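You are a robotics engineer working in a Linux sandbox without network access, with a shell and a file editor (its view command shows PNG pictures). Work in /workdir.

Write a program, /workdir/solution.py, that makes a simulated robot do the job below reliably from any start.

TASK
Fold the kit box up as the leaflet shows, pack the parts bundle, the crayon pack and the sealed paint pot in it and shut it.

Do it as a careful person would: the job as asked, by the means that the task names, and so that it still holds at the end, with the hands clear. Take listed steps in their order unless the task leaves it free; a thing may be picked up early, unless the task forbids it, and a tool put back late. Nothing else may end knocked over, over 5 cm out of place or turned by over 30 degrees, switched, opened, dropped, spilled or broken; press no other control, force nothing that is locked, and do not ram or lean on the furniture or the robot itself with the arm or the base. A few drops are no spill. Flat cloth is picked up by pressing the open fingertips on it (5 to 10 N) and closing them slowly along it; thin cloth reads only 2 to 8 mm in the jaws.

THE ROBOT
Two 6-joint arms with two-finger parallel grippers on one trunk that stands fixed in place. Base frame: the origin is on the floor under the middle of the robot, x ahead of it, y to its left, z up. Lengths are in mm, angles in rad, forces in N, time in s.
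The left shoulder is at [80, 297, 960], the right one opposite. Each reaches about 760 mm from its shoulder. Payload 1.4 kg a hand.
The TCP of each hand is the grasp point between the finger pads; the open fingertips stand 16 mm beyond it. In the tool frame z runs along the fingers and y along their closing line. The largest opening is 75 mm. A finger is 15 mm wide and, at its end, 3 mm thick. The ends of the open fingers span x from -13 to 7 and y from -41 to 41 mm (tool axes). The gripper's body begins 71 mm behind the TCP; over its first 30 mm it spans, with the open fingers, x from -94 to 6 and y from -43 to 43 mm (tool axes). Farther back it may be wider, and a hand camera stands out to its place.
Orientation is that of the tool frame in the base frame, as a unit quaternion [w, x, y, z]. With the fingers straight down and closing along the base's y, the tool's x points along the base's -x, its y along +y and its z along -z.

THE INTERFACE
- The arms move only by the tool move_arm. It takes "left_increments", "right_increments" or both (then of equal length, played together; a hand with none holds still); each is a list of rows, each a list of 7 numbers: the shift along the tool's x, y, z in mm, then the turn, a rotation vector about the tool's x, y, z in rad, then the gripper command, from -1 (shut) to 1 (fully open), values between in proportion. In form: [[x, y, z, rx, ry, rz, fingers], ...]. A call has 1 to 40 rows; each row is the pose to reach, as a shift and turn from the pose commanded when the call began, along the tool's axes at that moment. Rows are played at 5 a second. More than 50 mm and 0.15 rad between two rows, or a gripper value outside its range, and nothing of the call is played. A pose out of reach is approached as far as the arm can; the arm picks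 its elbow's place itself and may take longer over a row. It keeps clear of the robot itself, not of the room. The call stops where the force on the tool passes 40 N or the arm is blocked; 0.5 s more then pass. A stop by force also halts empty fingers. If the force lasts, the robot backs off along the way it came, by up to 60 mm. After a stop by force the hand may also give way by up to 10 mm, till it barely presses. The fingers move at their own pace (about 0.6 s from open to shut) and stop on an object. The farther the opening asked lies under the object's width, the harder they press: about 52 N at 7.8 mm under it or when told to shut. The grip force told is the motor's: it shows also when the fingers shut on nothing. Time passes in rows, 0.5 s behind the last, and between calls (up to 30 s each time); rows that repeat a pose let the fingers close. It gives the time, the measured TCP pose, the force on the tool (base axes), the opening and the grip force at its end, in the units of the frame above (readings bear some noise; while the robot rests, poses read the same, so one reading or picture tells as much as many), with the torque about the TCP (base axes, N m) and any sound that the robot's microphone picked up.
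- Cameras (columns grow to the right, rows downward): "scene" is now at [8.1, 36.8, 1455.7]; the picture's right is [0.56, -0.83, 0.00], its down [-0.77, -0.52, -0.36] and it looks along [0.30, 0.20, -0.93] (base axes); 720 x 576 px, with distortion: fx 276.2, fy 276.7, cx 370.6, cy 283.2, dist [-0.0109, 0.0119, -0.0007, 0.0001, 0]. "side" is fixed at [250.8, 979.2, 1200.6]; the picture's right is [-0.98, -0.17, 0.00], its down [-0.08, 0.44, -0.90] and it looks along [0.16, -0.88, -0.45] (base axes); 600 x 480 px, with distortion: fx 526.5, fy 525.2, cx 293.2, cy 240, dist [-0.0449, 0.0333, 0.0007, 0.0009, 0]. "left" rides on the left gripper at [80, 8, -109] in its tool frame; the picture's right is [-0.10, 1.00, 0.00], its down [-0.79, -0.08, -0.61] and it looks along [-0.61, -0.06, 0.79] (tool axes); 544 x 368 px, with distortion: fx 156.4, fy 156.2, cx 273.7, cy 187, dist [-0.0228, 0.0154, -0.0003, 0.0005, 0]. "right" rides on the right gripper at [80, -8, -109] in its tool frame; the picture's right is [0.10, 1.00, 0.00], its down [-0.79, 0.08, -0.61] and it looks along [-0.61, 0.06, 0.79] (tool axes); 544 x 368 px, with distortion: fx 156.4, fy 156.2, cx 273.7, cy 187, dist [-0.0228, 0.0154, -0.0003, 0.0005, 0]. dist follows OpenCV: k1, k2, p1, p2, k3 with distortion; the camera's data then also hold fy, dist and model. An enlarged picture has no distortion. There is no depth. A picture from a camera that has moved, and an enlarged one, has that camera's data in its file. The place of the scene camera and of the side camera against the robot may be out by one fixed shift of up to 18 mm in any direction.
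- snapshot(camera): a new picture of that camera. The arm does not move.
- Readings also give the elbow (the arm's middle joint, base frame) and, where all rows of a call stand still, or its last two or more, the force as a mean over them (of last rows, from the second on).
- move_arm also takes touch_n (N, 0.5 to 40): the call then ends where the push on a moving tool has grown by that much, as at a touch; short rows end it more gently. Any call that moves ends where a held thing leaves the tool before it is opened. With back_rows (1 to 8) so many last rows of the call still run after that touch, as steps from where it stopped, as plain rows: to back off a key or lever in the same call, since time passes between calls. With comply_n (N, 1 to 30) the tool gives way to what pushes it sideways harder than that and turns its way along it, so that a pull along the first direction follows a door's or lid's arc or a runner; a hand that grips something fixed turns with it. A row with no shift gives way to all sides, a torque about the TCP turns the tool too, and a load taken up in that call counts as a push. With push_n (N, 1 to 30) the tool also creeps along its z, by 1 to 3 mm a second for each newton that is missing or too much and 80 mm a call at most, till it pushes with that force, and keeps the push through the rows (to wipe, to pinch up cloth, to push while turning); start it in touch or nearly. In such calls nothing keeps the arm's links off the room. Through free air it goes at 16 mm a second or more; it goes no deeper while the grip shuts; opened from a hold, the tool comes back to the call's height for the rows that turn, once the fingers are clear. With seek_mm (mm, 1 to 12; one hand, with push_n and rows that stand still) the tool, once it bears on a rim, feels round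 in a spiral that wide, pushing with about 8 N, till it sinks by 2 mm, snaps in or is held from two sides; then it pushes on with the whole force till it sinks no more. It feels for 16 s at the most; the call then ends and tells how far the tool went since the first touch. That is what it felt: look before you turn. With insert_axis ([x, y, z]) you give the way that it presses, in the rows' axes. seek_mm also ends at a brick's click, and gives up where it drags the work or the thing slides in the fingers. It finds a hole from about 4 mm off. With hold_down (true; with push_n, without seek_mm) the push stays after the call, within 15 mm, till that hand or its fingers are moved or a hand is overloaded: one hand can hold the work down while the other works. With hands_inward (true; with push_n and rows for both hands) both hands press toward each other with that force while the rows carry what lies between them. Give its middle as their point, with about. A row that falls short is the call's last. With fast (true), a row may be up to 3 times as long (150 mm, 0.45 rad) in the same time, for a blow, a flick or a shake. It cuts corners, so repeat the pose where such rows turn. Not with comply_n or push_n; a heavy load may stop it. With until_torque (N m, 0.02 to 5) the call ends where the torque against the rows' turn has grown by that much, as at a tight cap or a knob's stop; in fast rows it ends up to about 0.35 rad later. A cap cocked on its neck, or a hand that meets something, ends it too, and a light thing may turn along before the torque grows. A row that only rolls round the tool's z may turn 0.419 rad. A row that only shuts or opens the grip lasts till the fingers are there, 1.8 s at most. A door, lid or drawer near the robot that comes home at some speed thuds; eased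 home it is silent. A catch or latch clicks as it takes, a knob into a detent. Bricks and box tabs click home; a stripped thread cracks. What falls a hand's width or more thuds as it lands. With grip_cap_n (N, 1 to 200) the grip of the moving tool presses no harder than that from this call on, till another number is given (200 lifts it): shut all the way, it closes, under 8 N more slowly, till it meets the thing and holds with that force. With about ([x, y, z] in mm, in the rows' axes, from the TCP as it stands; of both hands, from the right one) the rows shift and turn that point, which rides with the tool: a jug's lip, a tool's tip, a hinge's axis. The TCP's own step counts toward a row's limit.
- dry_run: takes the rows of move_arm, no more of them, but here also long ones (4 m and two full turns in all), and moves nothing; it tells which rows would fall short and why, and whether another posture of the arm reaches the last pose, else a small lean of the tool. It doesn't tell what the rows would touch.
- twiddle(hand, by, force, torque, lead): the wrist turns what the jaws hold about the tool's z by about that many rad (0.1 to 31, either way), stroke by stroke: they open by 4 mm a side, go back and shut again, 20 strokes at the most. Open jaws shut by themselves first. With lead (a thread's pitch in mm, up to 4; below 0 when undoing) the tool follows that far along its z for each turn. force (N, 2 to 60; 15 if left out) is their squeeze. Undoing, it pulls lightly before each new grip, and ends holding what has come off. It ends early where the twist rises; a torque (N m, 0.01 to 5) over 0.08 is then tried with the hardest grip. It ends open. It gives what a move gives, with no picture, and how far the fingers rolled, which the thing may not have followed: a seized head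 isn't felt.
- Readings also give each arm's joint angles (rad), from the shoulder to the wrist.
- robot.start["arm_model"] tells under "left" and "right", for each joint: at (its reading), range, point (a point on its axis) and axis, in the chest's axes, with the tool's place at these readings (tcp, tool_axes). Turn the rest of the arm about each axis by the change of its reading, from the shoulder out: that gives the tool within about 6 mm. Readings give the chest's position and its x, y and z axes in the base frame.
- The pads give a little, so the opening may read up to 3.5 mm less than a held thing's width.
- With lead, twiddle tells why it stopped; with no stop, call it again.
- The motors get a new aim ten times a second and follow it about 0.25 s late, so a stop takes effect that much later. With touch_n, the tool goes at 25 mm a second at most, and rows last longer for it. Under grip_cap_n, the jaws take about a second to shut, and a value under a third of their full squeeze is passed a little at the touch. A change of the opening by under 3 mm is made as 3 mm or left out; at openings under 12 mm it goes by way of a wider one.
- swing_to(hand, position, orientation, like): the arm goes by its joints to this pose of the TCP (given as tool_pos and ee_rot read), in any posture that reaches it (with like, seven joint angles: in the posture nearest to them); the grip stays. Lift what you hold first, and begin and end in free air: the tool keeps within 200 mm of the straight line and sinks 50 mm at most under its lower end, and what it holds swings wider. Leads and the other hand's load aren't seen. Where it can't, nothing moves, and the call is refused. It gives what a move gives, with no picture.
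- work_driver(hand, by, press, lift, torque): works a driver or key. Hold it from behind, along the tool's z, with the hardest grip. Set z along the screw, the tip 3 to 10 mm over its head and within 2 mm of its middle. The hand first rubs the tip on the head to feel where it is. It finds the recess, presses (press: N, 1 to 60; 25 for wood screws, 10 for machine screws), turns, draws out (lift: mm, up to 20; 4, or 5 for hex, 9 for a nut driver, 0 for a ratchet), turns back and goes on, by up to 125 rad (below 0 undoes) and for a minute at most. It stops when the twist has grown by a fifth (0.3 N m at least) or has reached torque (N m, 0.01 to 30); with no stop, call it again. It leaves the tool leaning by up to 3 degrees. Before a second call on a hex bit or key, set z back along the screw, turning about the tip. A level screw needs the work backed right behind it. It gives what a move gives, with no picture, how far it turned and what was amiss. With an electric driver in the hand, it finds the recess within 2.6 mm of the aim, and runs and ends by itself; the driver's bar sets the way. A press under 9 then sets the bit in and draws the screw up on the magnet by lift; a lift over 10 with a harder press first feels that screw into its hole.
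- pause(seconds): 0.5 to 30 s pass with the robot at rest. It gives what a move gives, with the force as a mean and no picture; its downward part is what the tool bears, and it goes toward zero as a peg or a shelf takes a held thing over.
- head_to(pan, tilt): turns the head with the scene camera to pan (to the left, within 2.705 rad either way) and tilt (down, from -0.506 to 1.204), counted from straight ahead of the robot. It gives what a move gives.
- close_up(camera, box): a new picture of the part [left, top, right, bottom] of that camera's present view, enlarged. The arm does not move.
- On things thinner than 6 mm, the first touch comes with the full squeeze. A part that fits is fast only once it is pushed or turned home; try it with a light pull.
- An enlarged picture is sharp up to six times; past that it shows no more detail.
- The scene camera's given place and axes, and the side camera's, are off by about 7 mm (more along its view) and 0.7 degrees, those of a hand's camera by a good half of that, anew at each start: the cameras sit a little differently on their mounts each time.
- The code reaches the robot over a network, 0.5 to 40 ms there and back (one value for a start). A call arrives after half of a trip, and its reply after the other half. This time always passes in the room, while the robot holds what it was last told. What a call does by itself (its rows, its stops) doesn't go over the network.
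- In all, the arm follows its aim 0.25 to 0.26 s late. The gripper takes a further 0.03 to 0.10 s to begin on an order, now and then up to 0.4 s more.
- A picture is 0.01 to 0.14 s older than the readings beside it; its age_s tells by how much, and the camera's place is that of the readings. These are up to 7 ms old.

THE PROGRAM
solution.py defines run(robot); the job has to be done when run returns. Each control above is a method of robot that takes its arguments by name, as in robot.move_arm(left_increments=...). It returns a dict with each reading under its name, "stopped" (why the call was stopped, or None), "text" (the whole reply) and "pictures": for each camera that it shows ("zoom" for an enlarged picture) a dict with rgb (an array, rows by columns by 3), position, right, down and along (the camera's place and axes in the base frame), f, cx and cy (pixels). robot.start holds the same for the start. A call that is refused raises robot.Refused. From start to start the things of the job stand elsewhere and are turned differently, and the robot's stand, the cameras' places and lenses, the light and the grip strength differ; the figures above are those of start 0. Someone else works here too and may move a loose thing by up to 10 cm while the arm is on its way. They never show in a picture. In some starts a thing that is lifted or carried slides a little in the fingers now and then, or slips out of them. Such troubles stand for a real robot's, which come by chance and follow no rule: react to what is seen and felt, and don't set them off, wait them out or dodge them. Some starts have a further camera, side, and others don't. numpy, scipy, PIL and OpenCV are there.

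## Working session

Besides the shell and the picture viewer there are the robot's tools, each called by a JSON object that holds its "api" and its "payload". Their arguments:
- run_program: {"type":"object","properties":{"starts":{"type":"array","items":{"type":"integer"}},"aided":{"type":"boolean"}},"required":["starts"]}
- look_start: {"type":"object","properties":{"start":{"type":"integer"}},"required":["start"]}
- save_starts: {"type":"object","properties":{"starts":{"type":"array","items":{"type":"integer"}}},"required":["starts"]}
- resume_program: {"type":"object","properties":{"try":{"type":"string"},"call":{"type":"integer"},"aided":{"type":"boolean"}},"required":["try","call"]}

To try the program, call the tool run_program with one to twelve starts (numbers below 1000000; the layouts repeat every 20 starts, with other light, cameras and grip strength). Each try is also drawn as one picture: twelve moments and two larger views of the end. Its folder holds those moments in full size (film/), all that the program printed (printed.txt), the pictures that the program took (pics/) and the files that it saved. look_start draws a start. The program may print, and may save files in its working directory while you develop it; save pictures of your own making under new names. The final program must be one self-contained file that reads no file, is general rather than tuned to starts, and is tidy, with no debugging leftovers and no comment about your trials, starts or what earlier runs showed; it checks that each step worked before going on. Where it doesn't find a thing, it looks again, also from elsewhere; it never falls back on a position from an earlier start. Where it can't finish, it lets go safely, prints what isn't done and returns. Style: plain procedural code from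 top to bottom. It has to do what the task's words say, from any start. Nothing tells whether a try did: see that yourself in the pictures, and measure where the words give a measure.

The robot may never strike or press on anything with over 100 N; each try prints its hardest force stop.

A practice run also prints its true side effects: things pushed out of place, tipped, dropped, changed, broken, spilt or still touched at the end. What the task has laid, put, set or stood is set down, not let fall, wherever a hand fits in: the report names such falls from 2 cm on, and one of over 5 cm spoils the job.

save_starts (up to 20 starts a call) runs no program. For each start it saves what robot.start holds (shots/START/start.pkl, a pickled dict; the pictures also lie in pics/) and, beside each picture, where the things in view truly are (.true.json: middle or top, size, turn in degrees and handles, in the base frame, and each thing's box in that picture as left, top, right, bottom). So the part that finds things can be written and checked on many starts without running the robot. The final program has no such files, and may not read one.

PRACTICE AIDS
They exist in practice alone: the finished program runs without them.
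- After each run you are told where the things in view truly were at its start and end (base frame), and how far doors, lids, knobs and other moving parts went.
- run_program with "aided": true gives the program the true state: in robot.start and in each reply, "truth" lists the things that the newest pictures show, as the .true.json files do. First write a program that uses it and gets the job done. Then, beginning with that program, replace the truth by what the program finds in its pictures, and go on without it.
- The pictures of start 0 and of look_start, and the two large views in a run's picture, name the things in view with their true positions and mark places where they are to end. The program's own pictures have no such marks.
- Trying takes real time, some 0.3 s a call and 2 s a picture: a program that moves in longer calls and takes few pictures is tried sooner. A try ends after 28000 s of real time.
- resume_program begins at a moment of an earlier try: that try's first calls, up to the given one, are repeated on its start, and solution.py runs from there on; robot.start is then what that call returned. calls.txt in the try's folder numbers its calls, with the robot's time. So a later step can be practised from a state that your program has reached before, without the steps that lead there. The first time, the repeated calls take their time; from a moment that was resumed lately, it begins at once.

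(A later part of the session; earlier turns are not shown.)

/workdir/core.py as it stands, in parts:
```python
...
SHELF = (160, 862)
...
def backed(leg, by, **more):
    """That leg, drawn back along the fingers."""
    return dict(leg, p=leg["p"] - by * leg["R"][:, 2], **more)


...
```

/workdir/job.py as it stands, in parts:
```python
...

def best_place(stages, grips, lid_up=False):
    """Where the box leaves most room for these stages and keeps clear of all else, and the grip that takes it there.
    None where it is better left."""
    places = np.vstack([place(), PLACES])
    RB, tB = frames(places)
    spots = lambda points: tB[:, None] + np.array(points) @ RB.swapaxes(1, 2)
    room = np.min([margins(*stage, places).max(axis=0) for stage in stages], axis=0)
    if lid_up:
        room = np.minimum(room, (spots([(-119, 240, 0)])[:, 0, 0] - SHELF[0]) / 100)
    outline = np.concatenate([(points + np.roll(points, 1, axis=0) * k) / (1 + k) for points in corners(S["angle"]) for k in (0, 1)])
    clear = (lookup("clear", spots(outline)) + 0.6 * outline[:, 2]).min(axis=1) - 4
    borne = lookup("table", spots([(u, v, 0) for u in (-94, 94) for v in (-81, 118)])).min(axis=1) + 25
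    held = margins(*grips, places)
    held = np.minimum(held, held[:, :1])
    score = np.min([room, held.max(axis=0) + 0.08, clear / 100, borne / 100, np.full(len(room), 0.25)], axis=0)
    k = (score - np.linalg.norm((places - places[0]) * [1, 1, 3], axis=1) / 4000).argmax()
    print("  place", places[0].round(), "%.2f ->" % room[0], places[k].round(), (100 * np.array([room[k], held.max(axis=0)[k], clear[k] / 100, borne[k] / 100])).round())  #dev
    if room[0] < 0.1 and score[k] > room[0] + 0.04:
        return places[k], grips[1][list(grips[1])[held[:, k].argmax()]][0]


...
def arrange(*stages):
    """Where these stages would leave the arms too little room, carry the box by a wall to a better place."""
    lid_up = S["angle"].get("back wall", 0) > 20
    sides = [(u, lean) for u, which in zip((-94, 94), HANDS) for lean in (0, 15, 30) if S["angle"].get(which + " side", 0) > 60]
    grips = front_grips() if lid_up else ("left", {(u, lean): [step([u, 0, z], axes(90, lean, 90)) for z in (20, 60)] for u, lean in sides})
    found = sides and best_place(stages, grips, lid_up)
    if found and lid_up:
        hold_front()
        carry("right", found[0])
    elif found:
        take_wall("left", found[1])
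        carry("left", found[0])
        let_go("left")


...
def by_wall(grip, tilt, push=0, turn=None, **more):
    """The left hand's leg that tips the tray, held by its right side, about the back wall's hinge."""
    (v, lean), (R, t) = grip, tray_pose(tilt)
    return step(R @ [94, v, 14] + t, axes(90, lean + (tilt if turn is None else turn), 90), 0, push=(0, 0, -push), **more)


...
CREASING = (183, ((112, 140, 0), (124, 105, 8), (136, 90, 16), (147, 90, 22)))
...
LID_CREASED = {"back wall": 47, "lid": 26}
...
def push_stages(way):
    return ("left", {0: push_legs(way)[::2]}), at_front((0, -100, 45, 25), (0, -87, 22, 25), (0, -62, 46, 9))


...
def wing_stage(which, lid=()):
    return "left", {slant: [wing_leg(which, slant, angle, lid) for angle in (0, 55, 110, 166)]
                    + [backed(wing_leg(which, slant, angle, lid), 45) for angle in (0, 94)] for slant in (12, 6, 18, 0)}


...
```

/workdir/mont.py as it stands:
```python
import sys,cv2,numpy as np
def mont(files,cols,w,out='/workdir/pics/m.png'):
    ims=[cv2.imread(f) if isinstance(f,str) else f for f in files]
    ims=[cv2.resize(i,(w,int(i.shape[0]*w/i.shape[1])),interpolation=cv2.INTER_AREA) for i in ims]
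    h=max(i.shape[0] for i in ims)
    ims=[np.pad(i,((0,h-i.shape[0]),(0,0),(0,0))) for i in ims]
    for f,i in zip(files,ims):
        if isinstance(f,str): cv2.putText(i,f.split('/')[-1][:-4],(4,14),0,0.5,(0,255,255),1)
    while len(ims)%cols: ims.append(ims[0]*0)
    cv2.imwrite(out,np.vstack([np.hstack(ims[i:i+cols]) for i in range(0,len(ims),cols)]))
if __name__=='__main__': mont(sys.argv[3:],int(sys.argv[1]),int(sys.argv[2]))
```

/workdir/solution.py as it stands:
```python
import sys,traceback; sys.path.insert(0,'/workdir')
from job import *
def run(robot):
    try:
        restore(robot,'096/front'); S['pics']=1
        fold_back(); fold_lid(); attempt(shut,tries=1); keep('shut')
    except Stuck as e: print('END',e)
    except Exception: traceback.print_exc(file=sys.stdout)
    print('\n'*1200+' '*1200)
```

```bash
cd /workdir; sed -n 300,570p job.py; cat dev.py go.py show.sh
```

```text
            follow("right", leg(50, 0, 0, v, wait=2))
            settle("right")
            follow("right", leg(38, 0, 0, v, pace=3)); say("right", "on top", (6, 0, 16))
            for force in (9, 16, 22, 28):
                if not S["clicks"] and where("right", (6, 0, 16))[2] > 30:
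                    follow("right", leg(39, 0, force, v, pace=5, wait=2)); say("right", f"press {force}", (6, 0, 16))
            follow("right", raised(aimed("right"), 0, pace=8), leg(55, 0), leg(55, 34, wait=2))
        if S["clicks"]:
            return
        follow("right", leg(4, 30, pace=8))
    raise Stuck("the front wall's tabs did not click")


def fold_front():
    arrange(*front_stages())
    aside = best(*front_stages()[1])
    take_wall("left", tipped(0), back=58)
    raise_front(aside)
    keep("raised")
    roll_over(aside)
    keep("rolled")
    click_home(aside)
    let_go("right", 34, 15)
    park("right")
    let_go("left", 40, 58)
    S["angle"].update({"front wall": 90, "wall top": 82, "inner wall": 98, "left front ear": 90, "right front ear": 90,
                       "left side": 88, "right side": 88})


def by_wall(grip, tilt, push=0, turn=None, **more):
    """The left hand's leg that tips the tray, held by its right side, about the back wall's hinge."""
    (v, lean), (R, t) = grip, tray_pose(tilt)
    return step(R @ [94, v, 14] + t, axes(90, lean + (tilt if turn is None else turn), 90), 0, push=(0, 0, -push), **more)


def back_stage():
    return "left", {grip: [backed(by_wall(grip, 0), 42)] + [by_wall(grip, tilt) for tilt in (0, 45, 70, 93)]
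                    for grip in ((-20, -10), (0, -10), (20, 0), (-20, -20), (0, -20), (20, -15), (40, -5), (40, -20))}


def raise_back():
    """The tray is stood on its back wall, which creases that hinge, and set down where the lid has room to rise."""
    arrange(back_stage())
    grip = best(*back_stage())
    take_wall("left", by_wall(grip, 0))
    follow("left", *[by_wall(grip, tilt, push, pace=18) for tilt, push in ((15, 3), (30, 4), (45, 5), (60, 7), (78, 9), (93, 9))]); say("left", "tipped")
    follow("left", by_wall(grip, 93, 9, wait=25), by_wall(grip, 70, 3), by_wall(grip, 46)); say("left", "back")
    S["angle"].update({"back wall": 42, "lid": 8})
    down = [by_wall(grip, tilt, 2, turn=28 - grip[1], pace=12) for tilt in (34, 20, 8, 0)]
    found = best_place([*push_stages(CREASING), wing_stage("right", LID_CREASED)], ("left", {0: [by_wall(grip, 46), down[-1], backed(down[-1], 45)]}), True)
    if found:
        carry("left", found[0])
    follow("left", *down, grip_cap_n=6); say("left", "down")
    let_go("left", 40)
    if survey("back wall", "lid", guesses=(5,)) < 22:
        raise Stuck("the back wall does not stay up")


def survey(*free, guesses=()):
    """The left hand looks at the box and its raised lid."""
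    travel("left", step([-30, 50, 225], axes(180, 10, 180), 50), 225)
    return look("left", *free, guesses=guesses)


def opened():
    """The angle at which back wall and lid together stand."""
    return S["angle"]["back wall"] + S["angle"]["lid"]


def on_lid(total, radius):
    """A point of the lid's outside, when back wall and lid together stand at that angle."""
    wall = min(total - 10, 90)
    R, t = panel_pose("lid", {"back wall": wall, "lid": total - wall})
    return R @ [0, 118.5 + radius, 0] + t


# How far out the lid's top edge is, and the fingertip's way from upright on: the angle, its distance from the hinge, the lean.
CREASING = (183, ((112, 140, 0), (124, 105, 8), (136, 90, 16), (147, 90, 22)))
SHUTTING = (154.6, ((112, 110, 0), (120, 80, 8), (128, 60, 15), (140, 58, 20), (150, 58, 24), (158, 58, 26)))
LID_CREASED = {"back wall": 47, "lid": 26}


def push_legs(way):
    """The left hand pushes the lid over: by its top edge till it is past upright, then by a fingertip on its face."""
    (top, path), R = way, lambda lean: axes(180, lean, 90)
    legs = [step(on_lid(total, top), R(-8), 75, (0, -43.4, -4), pace=14) for total in np.linspace(opened(), 102, 5)]
    return ([dict(legs[0], p=legs[0]["p"] + 28 * Y)] + legs
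            + [step(on_lid(total, radius), R(lean), 75, (0, -40.8, 16), (0, -1, -1), pace=10) for total, radius, lean in path])


def push_stages(way):
    return ("left", {0: push_legs(way)[::2]}), at_front((0, -100, 45, 25), (0, -87, 22, 25), (0, -62, 46, 9))


def push_lid(way):
    """With the right hand's shut fingers before the front wall, so that the box can't slide, push the lid over."""
    arrange(*push_stages(way))
    if S["holds"]:
        let_go("right")
    R = facing(25, best(*push_stages(way)[1]))
    travel("right", step([0, -100, 45], R, 0, NOSE), 62)
    follow("right", step([0, -92, 22], R, 0, NOSE, pace=10), step([0, -84, 22], R, 0, NOSE, pace=5)); say("right", "stop", NOSE)
    legs = push_legs(way)
    travel("left", legs[0], way[0] + 50); say("left", "behind", legs[0]["point"])
    follow("left", *legs[1:]); say("left", f"pushed {legs[-1]['p']}", legs[-1]["point"])
    pic((0, 0, 70), 130)
    return legs


def crease_lid():
    legs = push_lid(CREASING)
    follow("left", dict(legs[-1], wait=20), *[dict(leg, pace=22) for leg in legs[-2:1:-1]]); say("left", "back")
    S["angle"].update(LID_CREASED)
    survey("lid", "back wall", guesses=(8, 45))
    if opened() < 55:
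        raise Stuck("the lid does not stay up")


def on_panel(name, grip, angles, **more):
    """The leg that brings the fingertips to a grip (place and axes on the flat blank), with the hinges at these angles."""
    R, t = panel_pose(name, {**S["angle"], **angles})
    return step(R @ grip[0] + t, R @ grip[1], 0, **more)


def wing_leg(which, slant, angle, lid=()):
    out = 1 if which == "right" else -1
    grip = [out * 114, 246, CARD / 2], rot(-out * np.radians(slant) * Z) @ np.column_stack([-out * X, -out * Z, -Y])
    return on_panel(which + " wing", grip, {which + " wing": angle, **dict(lid)})


def wing_stage(which, lid=()):
    return "left", {slant: [wing_leg(which, slant, angle, lid) for angle in (0, 55, 110, 166)]
                    + [backed(wing_leg(which, slant, angle, lid), 45) for angle in (0, 94)] for slant in (12, 6, 18, 0)}


def fold_wing(which):
    """The wing is pinched from the lid's top and rolled far over, so that it springs back to square."""
    name = which + " wing"
    hold_front()
    arrange(wing_stage(which))
    slant = best(*wing_stage(which))
    start = max(0, S["angle"].get(name, 0))
    travel("left", backed(wing_leg(which, slant, start), 45, opening=50), 225)
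    look("left", "lid", "back wall")
    pinch("left", wing_leg(which, slant, start))
    pic((0, 100, 110), 130)
    follow("left", *[wing_leg(which, slant, angle) for angle in np.linspace(start, 166, 9)]); say("left", "rolled")
    follow("left", dict(wing_leg(which, slant, 166), wait=25), *[wing_leg(which, slant, angle) for angle in (145, 128, 110, 94)])
    let_go("left", 22, 50)
    S["angle"][name] = 89


def flap_legs(slant, u):
    """The flap is folded while the lid is laid back, for the hand can't lean far enough forward."""
    grip = [u, 286, CARD / 2], rot(np.radians(slant) * Z) @ np.column_stack([-X, -Z, -Y])
    return [on_panel("flap", grip, {"flap": angle, "back wall": S["angle"]["back wall"] - part * (opened() - 30)})
            for angle, part in ((0, 0), (30, 0.3), (60, 0.6), (90, 0.9), (115, 1), (90, 0.9), (66, 0.6), (62, 0.35))]


def flap_stage():
    return "left", {way: legs[:5] + [backed(legs[0], 42), backed(legs[-1], 42)]
                    for way in ((0, 0), (15, 20), (30, 40), (45, 45)) for legs in [flap_legs(*way)]}


def fold_flap():
    hold_front()
    arrange(flap_stage())
    way = best(*flap_stage())
    travel("left", backed(flap_legs(*way)[0], 42, opening=50), 225)
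    look("left", "lid", "back wall")
    legs = flap_legs(*way)
    pinch("left", legs[0])
    follow("left", *legs[1:4], dict(legs[4], wait=10)); say("left", f"most {way}")
    pic((0, 100, 110), 130)
    follow("left", *legs[5:])
    let_go("left", 30, 42)
    S["angle"].update({"flap": 60, "back wall": S["angle"]["back wall"] - 0.35 * (opened() - 30)})
    if survey("flap", "lid", "back wall", "left wing", "right wing", guesses=(10,)) < 35:
        raise Stuck("the flap does not stay folded")


def over_hinge(total, push, **more):
    """The left hand's leg that has one fingertip on the lid and the other behind the back wall."""
    spot, lean = on_lid(total, 58), np.interp(total, [158, 180], [28, 24])
    w = (84 - spot[1]) / np.cos(np.radians(lean)) - 3.3
    return step(spot, axes(180, lean, 90), w, (0, -w / 2 - 3.3, 16), push, **more)


def shut():
    """The left hand brings the lid down, and a finger of the right hand tucks the flap in behind the front wall."""
    survey("lid", "back wall")
    push_lid(SHUTTING)
    keep("ajar")
    aside = best(*push_stages(SHUTTING)[1])
    front, rear = lambda: where("left", (0, -width("left") / 2 - 3.3, 16)), lambda: where("left", (0, width("left") / 2, 16))
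    shift = lambda: (rear() - [0, 82.85, 0]) * Y
    leg = lambda v, z, push=0, lean=9: step([0, v, z], facing(lean, aside), 0, NOSE, (0, push, 0), pace=6)
    lower = guide("left", [over_hinge(158, (0, -1, -2), pace=5)], 0, 4, 3)
    follow("right", dict(leg(-104, 30, 0, 20), pace=25), leg(-104, 60))
    extra = guide("right", [leg(-86, 58, 1), leg(-74, 50, 3)], 0, 3, 1, shift)
    for v in (-64, -60, -56):
        extra = guide("right", [leg(v, 47, 6)], extra, 3.5, 2, shift)
        pic((0, -30, 50), 110)
        guide("left", [over_hinge(176, (0, -4, -11), pace=3, wait=3)], lower, 3, 2)
        pic((0, -30, 50), 110)
        if front()[2] < 46:
            break
        guide("left", [over_hinge(160, (0, -1, -2), pace=3)], lower, 4, 2)
    follow("right", dict(leg(-100, 50), pace=25))
    guide("left", [over_hinge(182, (0, -2, -14), pace=3, wait=10)], lower, 3, 2)
    follow("left", dict(over_hinge(181, (0, 0, -4)), opening=75, point=np.array([0, -40.8, 16]), wait=2))
    move("left", where("left") + [0, 60, 90], pace=15); say("left", "off")
    park("right")
    S["angle"].update({"back wall": 88, "lid": 93, "flap": 85})
    survey("lid", "back wall", guesses=(45, 65))
    if opened() < 168:
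        raise Stuck("the lid does not stay shut")


def back_off():
    """Both hands let go of what they touch and draw back."""
    for hand in HANDS:
        anchor(hand)
        leg = aimed(hand)
        if leg["p"][2] < 230 and not (S["holds"] and hand == "right"):
            swing(hand, S["goal"][hand], S["goal"][hand], opening=max(width(hand), 30))
            swing(hand, eased(hand, backed(leg, 45), backed(leg, 45)["p"][2]))


def attempt(job, *details, tries=3):
    """Do one step, and try again where its check fails."""
    S["firmness"] = 1.0
    for again in range(tries)[::-1]:
        try:
            return job(*details)
        except (Stuck, S["robot"].Refused) as trouble:
            print("FAIL", job.__name__, details[:2] if job != fold_side else details[0], str(trouble)[:90]); keep(f"fail{S['robot'].n}")  #dev
            if not again or S.get("once"):
                raise
            S["firmness"] *= 0.88 if "force" in str(trouble) else 1
            back_off()


def fold_tray():
    later = [ear_stage("left", "front"), ear_stage("right", "front"), *front_stages()]
    attempt(fold_side, "right", [], tries=5)
    attempt(fold_side, "left", later, tries=5)
    keep("sides")
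    attempt(fold_ear, "left", "front", later[1:])
    attempt(fold_ear, "right", "front", later[2:])
    keep("ears")
    attempt(fold_front, tries=1)
    keep("front")


def fold_back():
    attempt(fold_ear, "left", "back", [ear_stage("right", "back"), back_stage()])
    attempt(fold_ear, "right", "back", [back_stage()])
    keep("backears")
    attempt(raise_back)
    keep("up")


def fold_lid():
    attempt(crease_lid)
    keep("creased")
    attempt(fold_wing, "right")
    attempt(fold_wing, "left")
    keep("wings")
    attempt(fold_flap)
    keep("flap")
import pickle,sys,glob,time
from see import *
np.set_printoptions(precision=1,suppress=True,linewidth=170)
def truth(r=None): return {t['name'].replace('kit box ',''):t for t in (r or S['reply']).get('truth',[])}
SH={'left side':'LS','right side':'RS','left front ear':'LFE','right front ear':'RFE','front wall':'FW','wall top':'WT','inner wall':'IW','left back ear':'LBE','right back ear':'RBE','back wall':'BW','lid':'LID','left lid wing':'LW','right lid wing':'RW','lid flap':'FL','flap':'FL','left wing':'LW','right wing':'RW'}
def angles():
    t=truth(); b=t.get('kit box')
    la=S.setdefault('la',{}); ch=[k for k in SH if k in t and abs(t[k]['now']-la.get(k,0))>1.5]
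    la.update({k:t[k]['now'] for k in ch})
    s=' '.join(f"{SH[k]}={t[k]['now']:.0f}" for k in ch)
    if b:
        k=(b['centre'],b['yaw'],b['tilt'])
        if k!=S.get('lastb'): s+=" box %d,%d,%d %d t%s"%(*k[0],k[1],k[2])
        S['lastb']=k
    return s
class Count:
    def __init__(s,robot,n=0): s.robot=robot; s.n=n; s.start=robot.start; s.Refused=robot.Refused
    def __getattr__(s,k):
        f=getattr(s.robot,k)
        def g(**kw):
            s.n+=1; r=f(**kw)
            if 'truth' in r: S.setdefault('tr',{}).update(truth(r))
            return r
        return g
def keep(name='state'):
    S['n']=S['robot'].n; print('KEEP',name,'call',S['n'],'t',S['reply']['clock'],summary())
    pickle.dump({k:v for k,v in S.items() if k not in('robot','told')},open(name+'.pkl','wb'))
def summary():
    t=S.get('tr',{}); b=t.get('kit box')
    return ' '.join(f"{SH[k]}={t[k]['now']:.0f}" for k in SH if k in t and abs(t[k]['now'])>3)+(' box %d,%d %d'%(*b['centre'][:2],b['yaw']) if b else '')
def restore(robot,f):
    a,b=f.split('/'); S.update(pickle.load(open(glob.glob(f'/workdir/runs/{a}*/{b}.pkl')[0],'rb'))); S['robot']=Count(robot,S['n']); S['told']=told_
def say(h,tag='',point=TIP):
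    r=S['reply']; R=to_box(*chain(h,true_joints(h))[:2])[1]
    print(tag,h[0],where(h,point),'lean',np.degrees(np.arcsin(-R[:2,2])).round(0),'F',(S['box'][0].T@r[h+'_wrist_force']).round(0),'w%.1f'%r[h+'_width'],angles())
def pic(p=(0,0,20),half=110,cam='side'):
    if not S.get('pics') or cam not in S['cams']: return
    c=S['cams'][cam]; u,v=project(c,to_base(np.array(p,float),np.eye(3))[0]); H,W=c['rgb'].shape[:2]
    hv=half*H/W; u=np.clip(u,half,W-half); v=np.clip(v,hv,H-hv)
    return S['robot'].close_up(camera=cam,box=[int(u-half),int(v-hv),int(u+half),int(v+hv)])['pictures']['zoom']
def begin(robot):
    wake(Count(robot)); S['cams']=robot.start['pictures']; S['told']=told_
def overlay(cam,fit,k=2):
    R,t,ang,_=fit; view=carried(cam,R.T,-R.T@t)
    im=cv2.resize(cam['rgb'][...,::-1].copy(),None,fx=k,fy=k)
    n,p,w=silhouette(view,ang)
    for q in project(view,folded(n,p,ang)): cv2.circle(im,tuple(((q+.5)*k*16-8).astype(int).tolist()),16,(0,255,0),-1,cv2.LINE_AA,4)
    return im
def told_(hand,picture,free,guesses,fits):
    true={k.replace('lid wing','wing').replace('lid flap','flap'):v['now'] for k,v in S.get('tr',{}).items() if 'now' in v}
    R,t,ang,n=max(fits,key=lambda f:f[3]); b=S.get('tr',{}).get('kit box'); RB,tB=S['box']
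    pickle.dump(dict(cam=in_box_frame(hand,picture),prior=dict(S['angle']),free=free,guesses=guesses,true=true,fits=fits,box=S['box'],hand=hand,tb=b),open(f"look{S['robot'].n:03d}.pkl",'wb'))
    err=(RB.T@(tB+RB@t-[*b['centre'][:2],740]))[:2].round(0) if b else ''
    print(f"  look{S['robot'].n}",hand[0],[f[3] for f in fits],t[:2].round(0),'%.1f'%np.degrees(rotvec(R)[2]),'err',err,' '.join(f'{SH[k]}={ang[k]:.0f}/{true.get(k,np.nan):.0f}' for k in free))
"go.py 'python statements' : write solution.py for an experiment"
import sys
body='\n        '.join(sys.argv[1:])
open('/workdir/solution.py','w').write(f'''import sys,traceback; sys.path.insert(0,'/workdir')
from job import *
def run(robot):
    try:
        {body}
    except Stuck as e: print('END',e)
    except Exception: traceback.print_exc(file=sys.stdout)
    print('\\n'*1200+' '*1200)
''')
#!/bin/bash
# show.sh pattern [run] : lines of a run's starts (default newest run)
r=${2:-$(ls runs | tail -1 | cut -c1-3)}
for d in runs/${r}*; do echo "== $d"; grep -E "$1" $d/printed.txt | grep -v '^ *$' | sed 's/\. / /g; s/\.\]/]/g; s/\[ */[/g; s/  */ /g; s/,74[0-9] / /; s/ t0$//' | cut -c1-${W:-130}; done
```

```bash
cd /workdir; ls runs | tail -5; ./show.sh '.' 097 | tail -50; echo; ./show.sh '.' 072 | head -40; grep -n "def raise_back" -A22 job_v1.py; grep -n "def by_wall" -A8 job_v1.py
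```

```text
094_start0
094_start2
095_start2
096_start2
097_start2
pin l [37.1 77.7 1 ] lean [-12 16] F [2 -2 10] w73.8 
swept l [35.5 72.6 1.6] lean [-5 4] F [-1 2 18] w44.0 RBE=159 box 361,220 33
off l [56 81.5 57.3] lean [-21 17] F [-1 1 -4] w27.5 RBE=93 box 362,220 33
 look237 l [88, 83] [3 -0] -0.1 err [9 -11] RBE=91/93
KEEP backears call 237 t 412.4 LS=89 RS=90 LFE=89 RFE=90 FW=89 WT=82 IW=97 LBE=95 RBE=93 box 362,220 33
 place [376 216 32] 0.27 -> [376 216 32] [27 104 108 185]
 look241 l [83] [-3 2] -0.5 err [7 -9] 
pinch l [94.2 39.7 12.6] lean [-0 -20] F [0 -1 1] w2.1 box 361,220 32
tipped l [89.5 96 46.2] lean [2 69] F [-5 -10 23] w2.1 BW=82 LID=7 box 312,291,830 30 t89
back l [93.9 62.9 39.4] lean [-0 26] F [-5 3 -0] w2.1 BW=45 LID=-0 box 345,245,801 32 t46
 place [373 216 32] -0.40 -> [430 180 48] [11 93 67 135]
carried l [95.2 61.6 39.4] lean [-0 26] F [-1 3 1] w2.1 box 398,205,802 48 t45
down l [97.4 38 18.8] lean [-1 28] F [-2 2 5] w2.9 BW=31 box 418,191,764 49 t16
off l [93.1 60.7 54.6] lean [-0 28] F [2 -4 -3] w39.8 box 418,190,762 48 t15
 look252 l [36, 69] [7 -1] 0.4 err [8 -17] BW=8/30 LID=8/-1
FAIL raise_back () the back wall does not stay up
KEEP fail252 call 252 t 445.9 LS=88 RS=91 LFE=89 RFE=90 FW=89 WT=82 IW=97 LBE=94 RBE=92 BW=30 box 418,190 48
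 place [436 185 48] 0.01 -> [380 180 48] [25 89 106 181]
 look260 l [6] [-4 2] -0.7 err [4 -15] 
pinch l [95.1 0.7 21 ] lean [-0 30] F [-3 4 2] w2.1 BW=27 box 424,192,758 49 t12
carried l [96.1 -1.4 21.2] lean [-0 30] F [0 0 2] w2.1 box 371,186,759 48 t12
off l [94.4 20.4 58.3] lean [-0 30] F [3 -5 -3] w34.1 LID=-2 box 371,186,757 48 t11
 look270 l [11] [2 5] -0.2 err [4 -6] 
pinch l [96.1 -19.3 13.6] lean [-0 -10] F [-0 -3 2] w2.1 BW=20 box 371,184 48 t3
tipped l [95.1 102 99.5] lean [-1 82] F [-1 2 13] w2.1 RBE=114 BW=92 LID=4 box 299,246,826 50 t96
back l [93.2 20.8 80.5] lean [0 36] F [-3 5 -1] w2.1 RBE=92 BW=48 box 346,204,805 48 t49
 place [380 180 48] -0.38 -> [430 180 48] [11 81 67 135]
carried l [94.1 20 83.6] lean [0 36] F [-3 3 -1] w2.1 box 396,206,807 49 t49
down l [95.5 -18.8 16.6] lean [-0 28] F [0 1 5] w2.9 BW=24 box 417,190,751 49 t7
off l [94.3 0.1 54.7] lean [-0 28] F [-2 -0 -1] w39.8 BW=28 box 414,189,757 48 t11
 look282 l [51, 82] [4 2] 0.1 err [8 -16] BW=10/28 LID=5/-3
FAIL raise_back () the back wall does not stay up
KEEP fail282 call 282 t 499.5 LS=88 RS=90 LFE=89 RFE=90 FW=89 WT=82 IW=97 LBE=94 RBE=92 BW=28 LID=-3 box 414,189 48
 place [431 184 48] 0.06 -> [380 180 48] [25 91 106 181]
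 look290 l [4] [-4 2] -0.4 err [3 -14] 
pinch l [95.2 -1.6 21.9] lean [-0 30] F [-2 3 3] w2.1 box 419,191,757 49 t11
carried l [95.4 -1 21.1] lean [-0 30] F [-2 3 1] w2.1 box 369,187,758 49 t12
off l [94.1 22.3 57 ] lean [-0 30] F [1 -3 -2] w34.1 LID=-3 box 369,187,758 49 t11
 look299 l [17] [1 -19] -0.5 err [4 -32] 
pinch l [94.9 -18.4 15.7] lean [-0 -10] F [-1 2 3] w2.1 BW=17 box 371,185 49
tipped l [93.5 96 117.7] lean [2 85] F [2 0 22] w2.2 RS=88 BW=82 LID=-0 box 316,233,822 48 t82
back l [93.8 20.3 82.8] lean [-0 36] F [-3 5 0] w2.1 BW=34 box 349,205,792 49 t32
 place [395 168 48] -0.22 -> [430 180 48] [11 81 67 135]
carried l [93.8 19.7 82.3] lean [0 36] F [-4 2 1] w2.1 box 383,215,791 49 t32
down l [91.2 -11.1 10.9] lean [0 26] F [-3 5 5] w2.9 BW=16 box 392,204 49
off l [94.5 0.2 55.8] lean [-0 28] F [4 -7 -2] w39.8 BW=20 box 392,204 49 t4
 look310 l [70, 94] [-1 33] 0.5 err [7 -12] BW=11/20 LID=3/-3
FAIL raise_back () the back wall does not stay up
KEEP fail310 call 310 t 550.4 LS=88 RS=89 LFE=89 RFE=89 FW=89 WT=82 IW=97 LBE=94 RBE=92 BW=20 LID=-3 box 392,204 49
END the back wall does not stay up

== runs/072_start18
 look 92 [1 0.7 1.4] -0.7 BW=-3
wall l [91.9 -15.8 6.8] lean [1 -11] F [-1 2 -0] w1.9 g58 box 393,122 34 t1
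slid l [94.5 -100.3 76.5] lean [-0 18] F [-7 13 -1] w1.9 g58 BW=8 LID=18 box 443,52,806 33 t29
tipped l [90.1 103 99.9] lean [1 83] F [-0 2 12] w1.9 g58 LBE=108 RBE=108 BW=92 LID=8 box 399,114,828 32 t93
back l [93.6 -4.9 58.1] lean [-0 16] F [-6 11 -1] w1.9 g58 LBE=94 RBE=94 BW=40 box 450,40,787 33 t26
left l [93.1 4.3 97.7] lean [-0 16] F [6 -11 -0] w39.9 g0 box 456,32 33
KEEP up call 209
Traceback (most recent call last):
 File "solution.py", line 7, in run
 survey(["back wall","lid"])
 ~~~~~~^^^^^^^^^^^^^^^^^^^^^
 File "/workdir/job.py", line 256, in survey
 travel("left", np.array([-10, 70, 190.0]), axes(180, 15, 180), 50, height=190)
 ~~~~~~^^^^^^^^^^^^^^^^^^^^^^^^^^^^^^^^^^^^^^^^^^^^^^^^^^^^^^^^^^^^^^^^^^^^^^^^
 File "/workdir/job.py", line 22, in travel
 move(hand, [here[0], here[1], height], pace=40)
 ~~~~^^^^^^^^^^^^^^^^^^^^^^^^^^^^^^^^^^^^^^^^^^^
 File "/workdir/core.py", line 225, in move
 return follow(hand, step(p, R, opening, point, push, pace, wait), **options)
 File "/workdir/core.py", line 221, in follow
 return send({hand: motor_rows(hand, path_goals(hand, legs))}, **options)
 ~~~~~~~~~~^^^^^^^^^^^^
 File "/workdir/core.py", line 203, in path_goals
 raise Stuck(f"the {hand} hand can't reach {leg['p'].round()} {q1.round(2)}")
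core.Stuck: the left hand can't reach [93 4 190] [0.4 1 0.4 1.4 1.4 -0.5]
248:def raise_back(grip=(-20, -10), shift=(0, -110)):
249-    hand = "left"
250-    leg = lambda: by_wall(grip, 0)
251-    travel(hand, leg()["p"] - 38 * leg()["R"][:, 2], leg()["R"], 40, height=52)
252-    tlook(hand, ["back wall"])
253-    p, R = leg()["p"], leg()["R"]
254-    follow(hand, step(p - 6 * R[:, 2], R, 40, pace=15), step(p, R, 30, pace=5), step(p, R, 0, wait=3), grip_cap_n=200); say(hand, "wall")
255-    follow(hand, by_wall(grip, 14, 12), by_wall(grip, 28, 22, (0, -30)), by_wall(grip, 30, 24, shift)); say(hand, "slid")
256-    shift_box(np.eye(3), np.array([*shift, 0]))
257-    follow(hand, *[by_wall(grip, tilt, rise, push=push, pace=18) for tilt, rise, push in ((45, 15, 4), (60, 4, 7), (78, 0, 9), (93, 0, 9))]); say(hand, "tipped")
258-    follow(hand, by_wall(grip, 93, push=9, wait=25), by_wall(grip, 70, push=3), *[by_wall(grip, tilt) for tilt in (48, 26)]); say(hand, "back")
259-    leg = by_wall(grip, 26, opening=40, wait=3)
260-    follow(hand, leg, dict(leg, p=leg["p"] - 38 * leg["R"][:, 2], wait=0)); say(hand, "left")
261-    S["angle"].update({"back wall": 43, "lid": 9})
262-
263-
264-def survey(free):
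265-    """The left hand looks at the box from above its left side."""
266-    travel("left", np.array([-10, 70, 190.0]), axes(180, 15, 180), 50, height=190)
267-    tlook("left", free, True)
268-
269-
270-def on_panel(name, angle, p, R, back=0, tilt=0, **more):
241:def by_wall(grip, tilt, rise=0, shift=(0, 0), push=0, opening=0, **more):
242-    """The left hand's leg that puts the tray, held by its right side, into that pose."""
243-    v, lean = grip
244-    R, t = tray_pose(tilt, rise)
245-    return step(R @ [94, v, 14] + t + [*shift, 0], R @ axes(90, lean, 90), opening, push=(0, 0, -push), **more)
246-
247-
248-def raise_back(grip=(-20, -10), shift=(0, -110)):
249-    hand = "left"
```

```bash
cd /workdir; ls runs/097*; ls runs/097*/film; cat pack.py
```

```text
backears.pkl
calls.txt
fail252.pkl
fail282.pkl
fail310.pkl
film
film.png
look208.pkl
look216.pkl
look224.pkl
look229.pkl
look237.pkl
look241.pkl
look252.pkl
look260.pkl
look270.pkl
look282.pkl
look290.pkl
look299.pkl
look310.pkl
pics
printed.txt
solution.py
00_269s.png
01_285s.png
02_318s.png
03_336s.png
04_355s.png
05_375s.png
06_417s.png
07_440s.png
08_465s.png
09_490s.png
10_545s.png
11_550s.png
from job import *

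GOODS = {"parts bundle": ((84, 50, 16), (-30, 32)), "crayon pack": ((74, 40, 17), (-34, -33)),
         "sealed paint pot": ((38, 38, 24), (48, 0))}
PAD = np.array([0.0, 0, 10])


def colours(rgb):
    """Which pixels have each of the colours on the table."""
    r, g, b = np.log(cv2.GaussianBlur(rgb.astype(np.float32), (0, 0), 0.8) + 8).transpose(2, 0, 1)
    white = (r - g > -0.06) & (r - b > -0.08) & (r - b < 0.3) & (g > 4.15)
    return {"table": (r - b < -0.12) & (g - b < 0), "white": white, "orange": r - g > 0.42,
            "yellow": (g - b > 0.7) & (r - g < 0.42), "card": (r - g > 0.05) & (r - g < 0.42) & (r - b >= 0.3) & (g - b < 0.7)}


def top_view(cam, centre, half, height, scale=1):
    """The picture as seen from straight above on the plane at that height: rows along u, columns along v."""
    u, v = np.meshgrid(*[c + np.arange(-half, half, scale) for c in centre[:2]], indexing="ij")
    at = project(cam, np.stack([u, v, np.full(u.shape, height)], axis=-1)).astype(np.float32)
    return cv2.remap(cam["rgb"], at[..., 0], at[..., 1], cv2.INTER_LINEAR)


def inside(p):
    return abs(p[0]) < 90 and abs(p[1]) < 78


def locate(cam, name, near, within, close=False):
    """The place and heading of one of the goods in a picture, or None. From close by its height is measured, too."""
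    length, wide, high = GOODS[name][0]
    half, level = within + 70, near[2] + high
    seen, corner = colours(top_view(cam, near, half, level)), near[:2] - half
    turns = np.radians(np.arange(5, 360, 10))
    around = np.column_stack([np.cos(turns), np.sin(turns)])
    block = lambda l, w, r: np.sign(around) * [l / 2 - r, w / 2 - r] + r * around
    key, parts = {"parts bundle": ("white", [(block(length, wide, 6), seen["card"] | seen["white"]), (block(33, wide, 0), seen["white"])]),
                  "crayon pack": ("yellow", [(block(length, wide, 0), seen["yellow"])]),
                  "sealed paint pot": ("orange", [(block(length, wide, 19), seen["orange"] | seen["white"])])}[name]

    parts = [(outline, cv2.morphologyEx(colour.astype(np.uint8), cv2.MORPH_CLOSE, np.ones((5, 5))) > 0) for outline, colour in parts]

    def masks(x):
        for outline, colour in parts:
            flat = outline @ rot(np.radians(x[2]) * Z)[:2, :2].T + x[:2] - cam["position"][:2]
            below = cam["position"][2] - near[2] - close * np.clip(x[3], -14, 14)
            points = np.concatenate([flat * (cam["position"][2] - level) / (below - z) for z in (0, high)]) + cam["position"][:2] - corner
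            hull = cv2.convexHull((points[:, ::-1] * 16).astype(np.int32))
            yield cv2.fillConvexPoly(np.zeros(colour.shape, np.uint8), hull, 255, cv2.LINE_AA, 4) / np.float32(255), colour

    cost = lambda x: sum(mask.sum() - 2 * mask[colour].sum() for mask, colour in masks(x))
    count, _, stats, middles = cv2.connectedComponentsWithStats(seen[key].astype(np.uint8))
    best, found = 0.6, None
    for k in range(1, count):
        if 200 < stats[k, 4] < 9000 and np.abs(middles[k] - half).max() < within + 20:
            x = min((np.array([*(middles[k, ::-1] + corner), yaw, 0]) for yaw in range(0, 180, 15)), key=cost)
            for size in (6, 3):
                x = minimize(cost, x, method="Nelder-Mead",
                             options=dict(initial_simplex=np.vstack([x, x + size * np.eye(4)]), xatol=0.3, fatol=5)).x
            match = min(mask[colour].sum() / (mask.sum() + (cv2.dilate(mask, np.ones((15, 15))) - mask)[colour].sum())
                        for mask, colour in list(masks(x))[-1 if inside(x) else 0:])
            if match > best:
                best, found = match, (np.array([x[0], x[1], near[2] + close * np.clip(x[3], -14, 14)]), x[2])
    S["match"] = best
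    return found


def find(name):
    t = truth()
    if name not in t or "kit box" not in t:
        S["reply"] = dict(S["reply"], truth=S["robot"].snapshot(camera="scene")["truth"]); t = truth()
    b, g = t["kit box"], t[name]
    p = rot(-np.radians(b["yaw"]) * Z) @ (np.array(g["centre"]) - [*b["centre"][:2], 740])
    return p - [0, 0, GOODS[name][0][2] / 2], g["yaw"] - b["yaw"]


def tilted(camera, tilt, aside=0):
    return axes(camera, tilt, camera) @ rot(np.radians(aside) * X)


def room(hand, p, R, heights, point=TIP):
    return min(pose_joints(hand, p + z * Z, R, point)[1] for z in heights)


def plan_grasp(name, p, yaw):
    slot = np.array([*GOODS[name][1], CARD])
    cameras = range(90, 280, 15) if "pot" in name else (yaw, yaw + 180)
    for aside in (0, -5, 5, -10, 10):
        for tilt in range(0, 40, 5):
            for camera in cameras:
                if min(room("right", p, tilted(camera, tilt, aside), (5, 55), PAD), room("right", slot, tilted(180, tilt, aside), (5, 60), PAD)) > 0.04:
                    return camera, tilt, aside


def rake(name, p, yaw, by=75):
    hand, size = "right", GOODS[name][0]
    back = toward_shoulder(hand, p)[0]
    way = min((yaw + 90, yaw - 90), key=lambda a: -heading(a) @ heading(back))
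    start = p - (size[1] / 2 + 12) * heading(way) + 4 * Z
    for lean, tilt, side in sorted(((l, t, s) for l in range(0, 65, 5) for t in range(-20, 45, 5) for s in (1, -1)), key=lambda a: a[0] + 0.6 * abs(a[1])):
        R = rot(np.radians(lean) * heading(way + 90)) @ tilted(way + 90 * side, tilt)
        ahead = start - 14 * np.tan(np.radians(lean)) * heading(way)
        if room(hand, ahead, R, (0, 30)) > 0.03:
            break
    print("rake", way, lean, tilt, side)
    travel(hand, ahead + 30 * Z, R, 0, height=60)
    move(hand, ahead + 3 * Z, R, pace=10); settle(hand); say(hand, "behind")
    move(hand, ahead + 3 * Z + (by + 12) * heading(way), R, pace=10); say(hand, "raked")
    move(hand, ahead + 40 * Z + by * heading(way), R)


def pack(name):
    hand, (size, slot) = "right", GOODS[name]
    for _ in range(3):
        p, yaw = find(name)
        plan = plan_grasp(name, p, yaw)
        print(name, p, yaw, plan)
        if plan:
            break
        rake(name, p, yaw)
    camera, tilt, aside = plan
    R, wide, low = tilted(camera, tilt, aside), size[1] + 20, 9 + 3 * np.sin(np.radians(tilt)) + 25 * np.sin(np.radians(abs(aside)))
    travel(hand, p + 45 * Z, R, wide, PAD, height=70)
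    move(hand, p + low * Z, R, wide, PAD, pace=10); settle(hand); say(hand, "at", PAD)
    move(hand, p + low * Z, R, 0, PAD, wait=4, grip_cap_n=200); say(hand, "grip", PAD)
    down = np.array([*slot, CARD + low])
    move(hand, p * [1, 1, 0] + (low + 52) * Z, R, 0, PAD, pace=20)
    R = tilted(180, tilt, aside)
    move(hand, down + 50 * Z, R, 0, PAD, pace=25); say(hand, "over", PAD)
    move(hand, down + 6 * Z, R, 0, PAD, pace=12); settle(hand)
    move(hand, down - 3 * Z, R, 0, PAD, pace=4, wait=1); say(hand, "set", PAD)
    follow(hand, step(down - 2 * Z, R, size[1] + 9, PAD, wait=3), step(down + 55 * Z, R, None, PAD, pace=15)); say(hand, "off", PAD)
    print("   now", find(name))
```

```bash
cd /workdir; python3 mont.py 3 450 runs/097_start2/film/06_417s.png runs/097_start2/film/07_440s.png runs/097_start2/film/08_465s.png
```

```text
(no output)
```

View /workdir/pics/m.png

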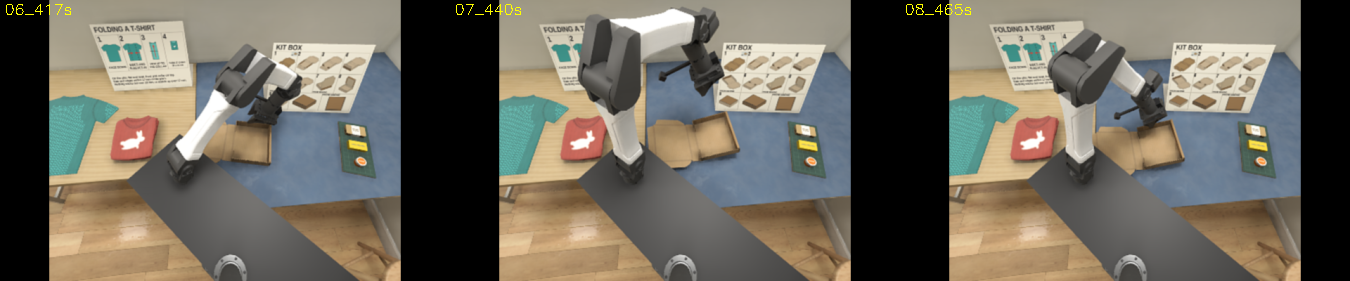

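```bash
cd /workdir; cat mock.py
python3 - <<'E'
import re
s=open('job.py').read()
s=s.replace('''def best_place(stages, grips, lid_up=False):
    """Where the box leaves most room for these stages and keeps clear of all else, and the grip that takes it there.
    None where it is better left."""''','''def best_place(stages, grips, lid=()):
    """Where the box leaves most room for these stages, keeps clear of all else and has these corners of the lid before
    the robot's shelf, and the grip that takes it there. None where it is better left."""''')
s=s.replace('''    if lid_up:
        room = np.minimum(room, (spots([(-119, 240, 0)])[:, 0, 0] - SHELF[0]) / 100)
''','''    for corner in lid:
        room = np.minimum(room, (spots([(*corner, 0)])[:, 0, 0] - SHELF[0]) / 100)
''')
s=s.replace("found = sides and best_place(stages, grips, lid_up)","found = sides and best_place(stages, grips, [(-119, 240)] * lid_up)")
s=s.replace('''found = best_place([*push_stages(CREASING), wing_stage("right", LID_CREASED)], ("left", {0: [by_wall(grip, 46), down[-1], backed(down[-1], 45)]}), True)''',
'''found = best_place(push_stages(CREASING), ("left", {0: [by_wall(grip, 46), down[-1], backed(down[-1], 45)]}), [(-132, 260), (-85, 308)])''')
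open('job.py','w').write(s)
E
nproc; (for k in 0 2 5 7 9 18; do OMP_NUM_THREADS=1 python3 mock.py $k > /tmp/m$k.txt 2>&1 & done; wait); for k in 0 2 5 7 9 18; do echo "== $k"; grep -E "place|FAIL|END|Error|!" /tmp/m$k.txt | tail -9; done
```

```text
"offline stand-in: perfect tracking; runs the whole folding on each layout to test reach and the planner"
import core, see, dev, job, json
from job import *
TP=np.load('truepose.npy'); GEO=pickle.load(open('geo.pkl','rb'))
CR=job.crease; import os; V=os.environ.get("V")
def fake_reply():
    r=dict(S.get('reply') or {},text='',stopped=None,clock=S.get('rows',0)/5)
    for h in HANDS:
        r[h+'_joint angles']=np.insert(S['goal'][h]-S['offset'][h],2,0); r[h+'_width']=max(S['opening'][h],2.3 if h=='left' else 8.4); r[h+'_wrist_force']=np.zeros(3)
    S['reply']=r
def fsend(aims,**o):
    S['rows']=S.get('rows',0)+max(len(bridged(h,r)) for h,r in aims.items())+2.5
    for h,rows in aims.items():
        if rows: S['aim'][h],S['opening'][h]=rows[-1]
    fake_reply()
def flook(hand,*free,guesses=()): return S['angle'].get(free[0],0) if free else None
def install():
    for m in (core,see,dev,job):
        m.send=fsend; m.look=flook
        for n in ('anchor','settle','say','pic','keep'): setattr(m,n,lambda *a,**k:None)
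def setup(k):
    install(); job.crease=lambda *a:(CR(*a),True)[1]; S.clear(); x,y,a=TP[k][:3]
    if abs(a)<3.2: a=np.degrees(a)
    q={h:np.array([PARKED[h],*DRAWN_IN]) for h in HANDS}; z=lambda:{h:np.zeros(6) for h in HANDS}
    S.update(robot=type('R',(),dict(Refused=KeyError,n=0))(),aim=dict(q),goal=dict(q),load=z(),lead=z(),offset=z(),eye={},angle={},clicks=1,firmness=1,holds=False,once=True,
             opening={h:75. for h in HANDS},box=(rot(Z*np.radians(a)),np.array([x,y,740.]))); fake_reply()
    raw=pickle.load(open(f'shots/{k}/start.pkl','rb'))['pictures']['scene']; S['head error']=(np.eye(3),np.zeros(3))
    R,t,_,n=find_box(in_scene_frame(raw),{}); RB,tB=S['box']; R=RB@rot(Z*rotvec(R)[2]); t=tB+RB@(t*[1,1,0]); R=RB@R.T
    S['head error']=(R,tB-R@t); return raw
def things(k):
    d={}
    for c in ('scene','side','left','right'):
        try: d.update({t['name']:t for t in json.load(open(f'shots/{k}/pics/000_{c}.true.json'))['things']})
        except FileNotFoundError: pass
    return d
def fake_maps(k,raw):
    "the start pictures have the arms in them: count the hidden cells as table"
    old=see.colours
    def col(*a,**kw):
        m=old(*a,**kw); hidden=~np.any(list(m.values()),0); m['table']=m['table']|cv2.morphologyEx(np.uint8(hidden),cv2.MORPH_OPEN,np.ones((5,5))).astype(bool)
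        m['white'][:int(cells(np.array([330,0]))[0]),int(cells(np.array([0,330]))[1]):]=False
        b=np.zeros(hidden.shape,np.uint8); cv2.fillPoly(b,[cells(GEO[k]['board'])[:,::-1].round().astype(np.int32)],1); m['board']=m['board']|(b>0); return m
    see.colours=col; map_table(raw); see.colours=old
if __name__=='__main__':
    for k in map(int,sys.argv[1:]):
        fake_maps(k,setup(k)); print('==',k,place().round())
        log=[]; job.print=lambda *a:log.append(a)
        oc=job.carry
        def c(h,t): print('  ',*log[-1][1:],'for',[f.name for f in __import__('traceback').extract_stack() if f.name.startswith(('fold','raise','crease','shut'))][-1]); oc(h,t)
        job.carry=c
        job.print=lambda *a:(log.append(a),a[0]=="  place" and V and print(*a))
        try: fold_tray(); fold_back(); fold_lid(); shut(); print('   ok %.0f s'%S['reply']['clock'])
        except Stuck as e: print('   STUCK',e,log[-2:])
        job.carry=oc
2
== 0
== 2
== 5
   ! [ -4. -79.  24.] [ 0.7  1.4  0.4  1.   1.5 -0.2] [440. 160. 740.]
   STUCK the right hand can't reach its work [('  place', array([400., 160.,  20.]), '-0.44 ->', array([440., 160.,  52.]), array([18., 53., 23., 94.])), ('FAIL', 'fold_wing', ('right',), "the right hand can't reach its work")]
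== 7
   ! [ -4. -79.  23.] [ 0.7  1.4  0.4  1.2  1.6 -0.1] [440. 100. 740.]
   STUCK the right hand can't reach its work [('  place', array([400., 120.,  20.]), '-0.35 ->', array([440., 100.,  44.]), array([ 27., 104.,  51., 109.])), ('FAIL', 'fold_wing', ('right',), "the right hand can't reach its work")]
== 9
== 18
```

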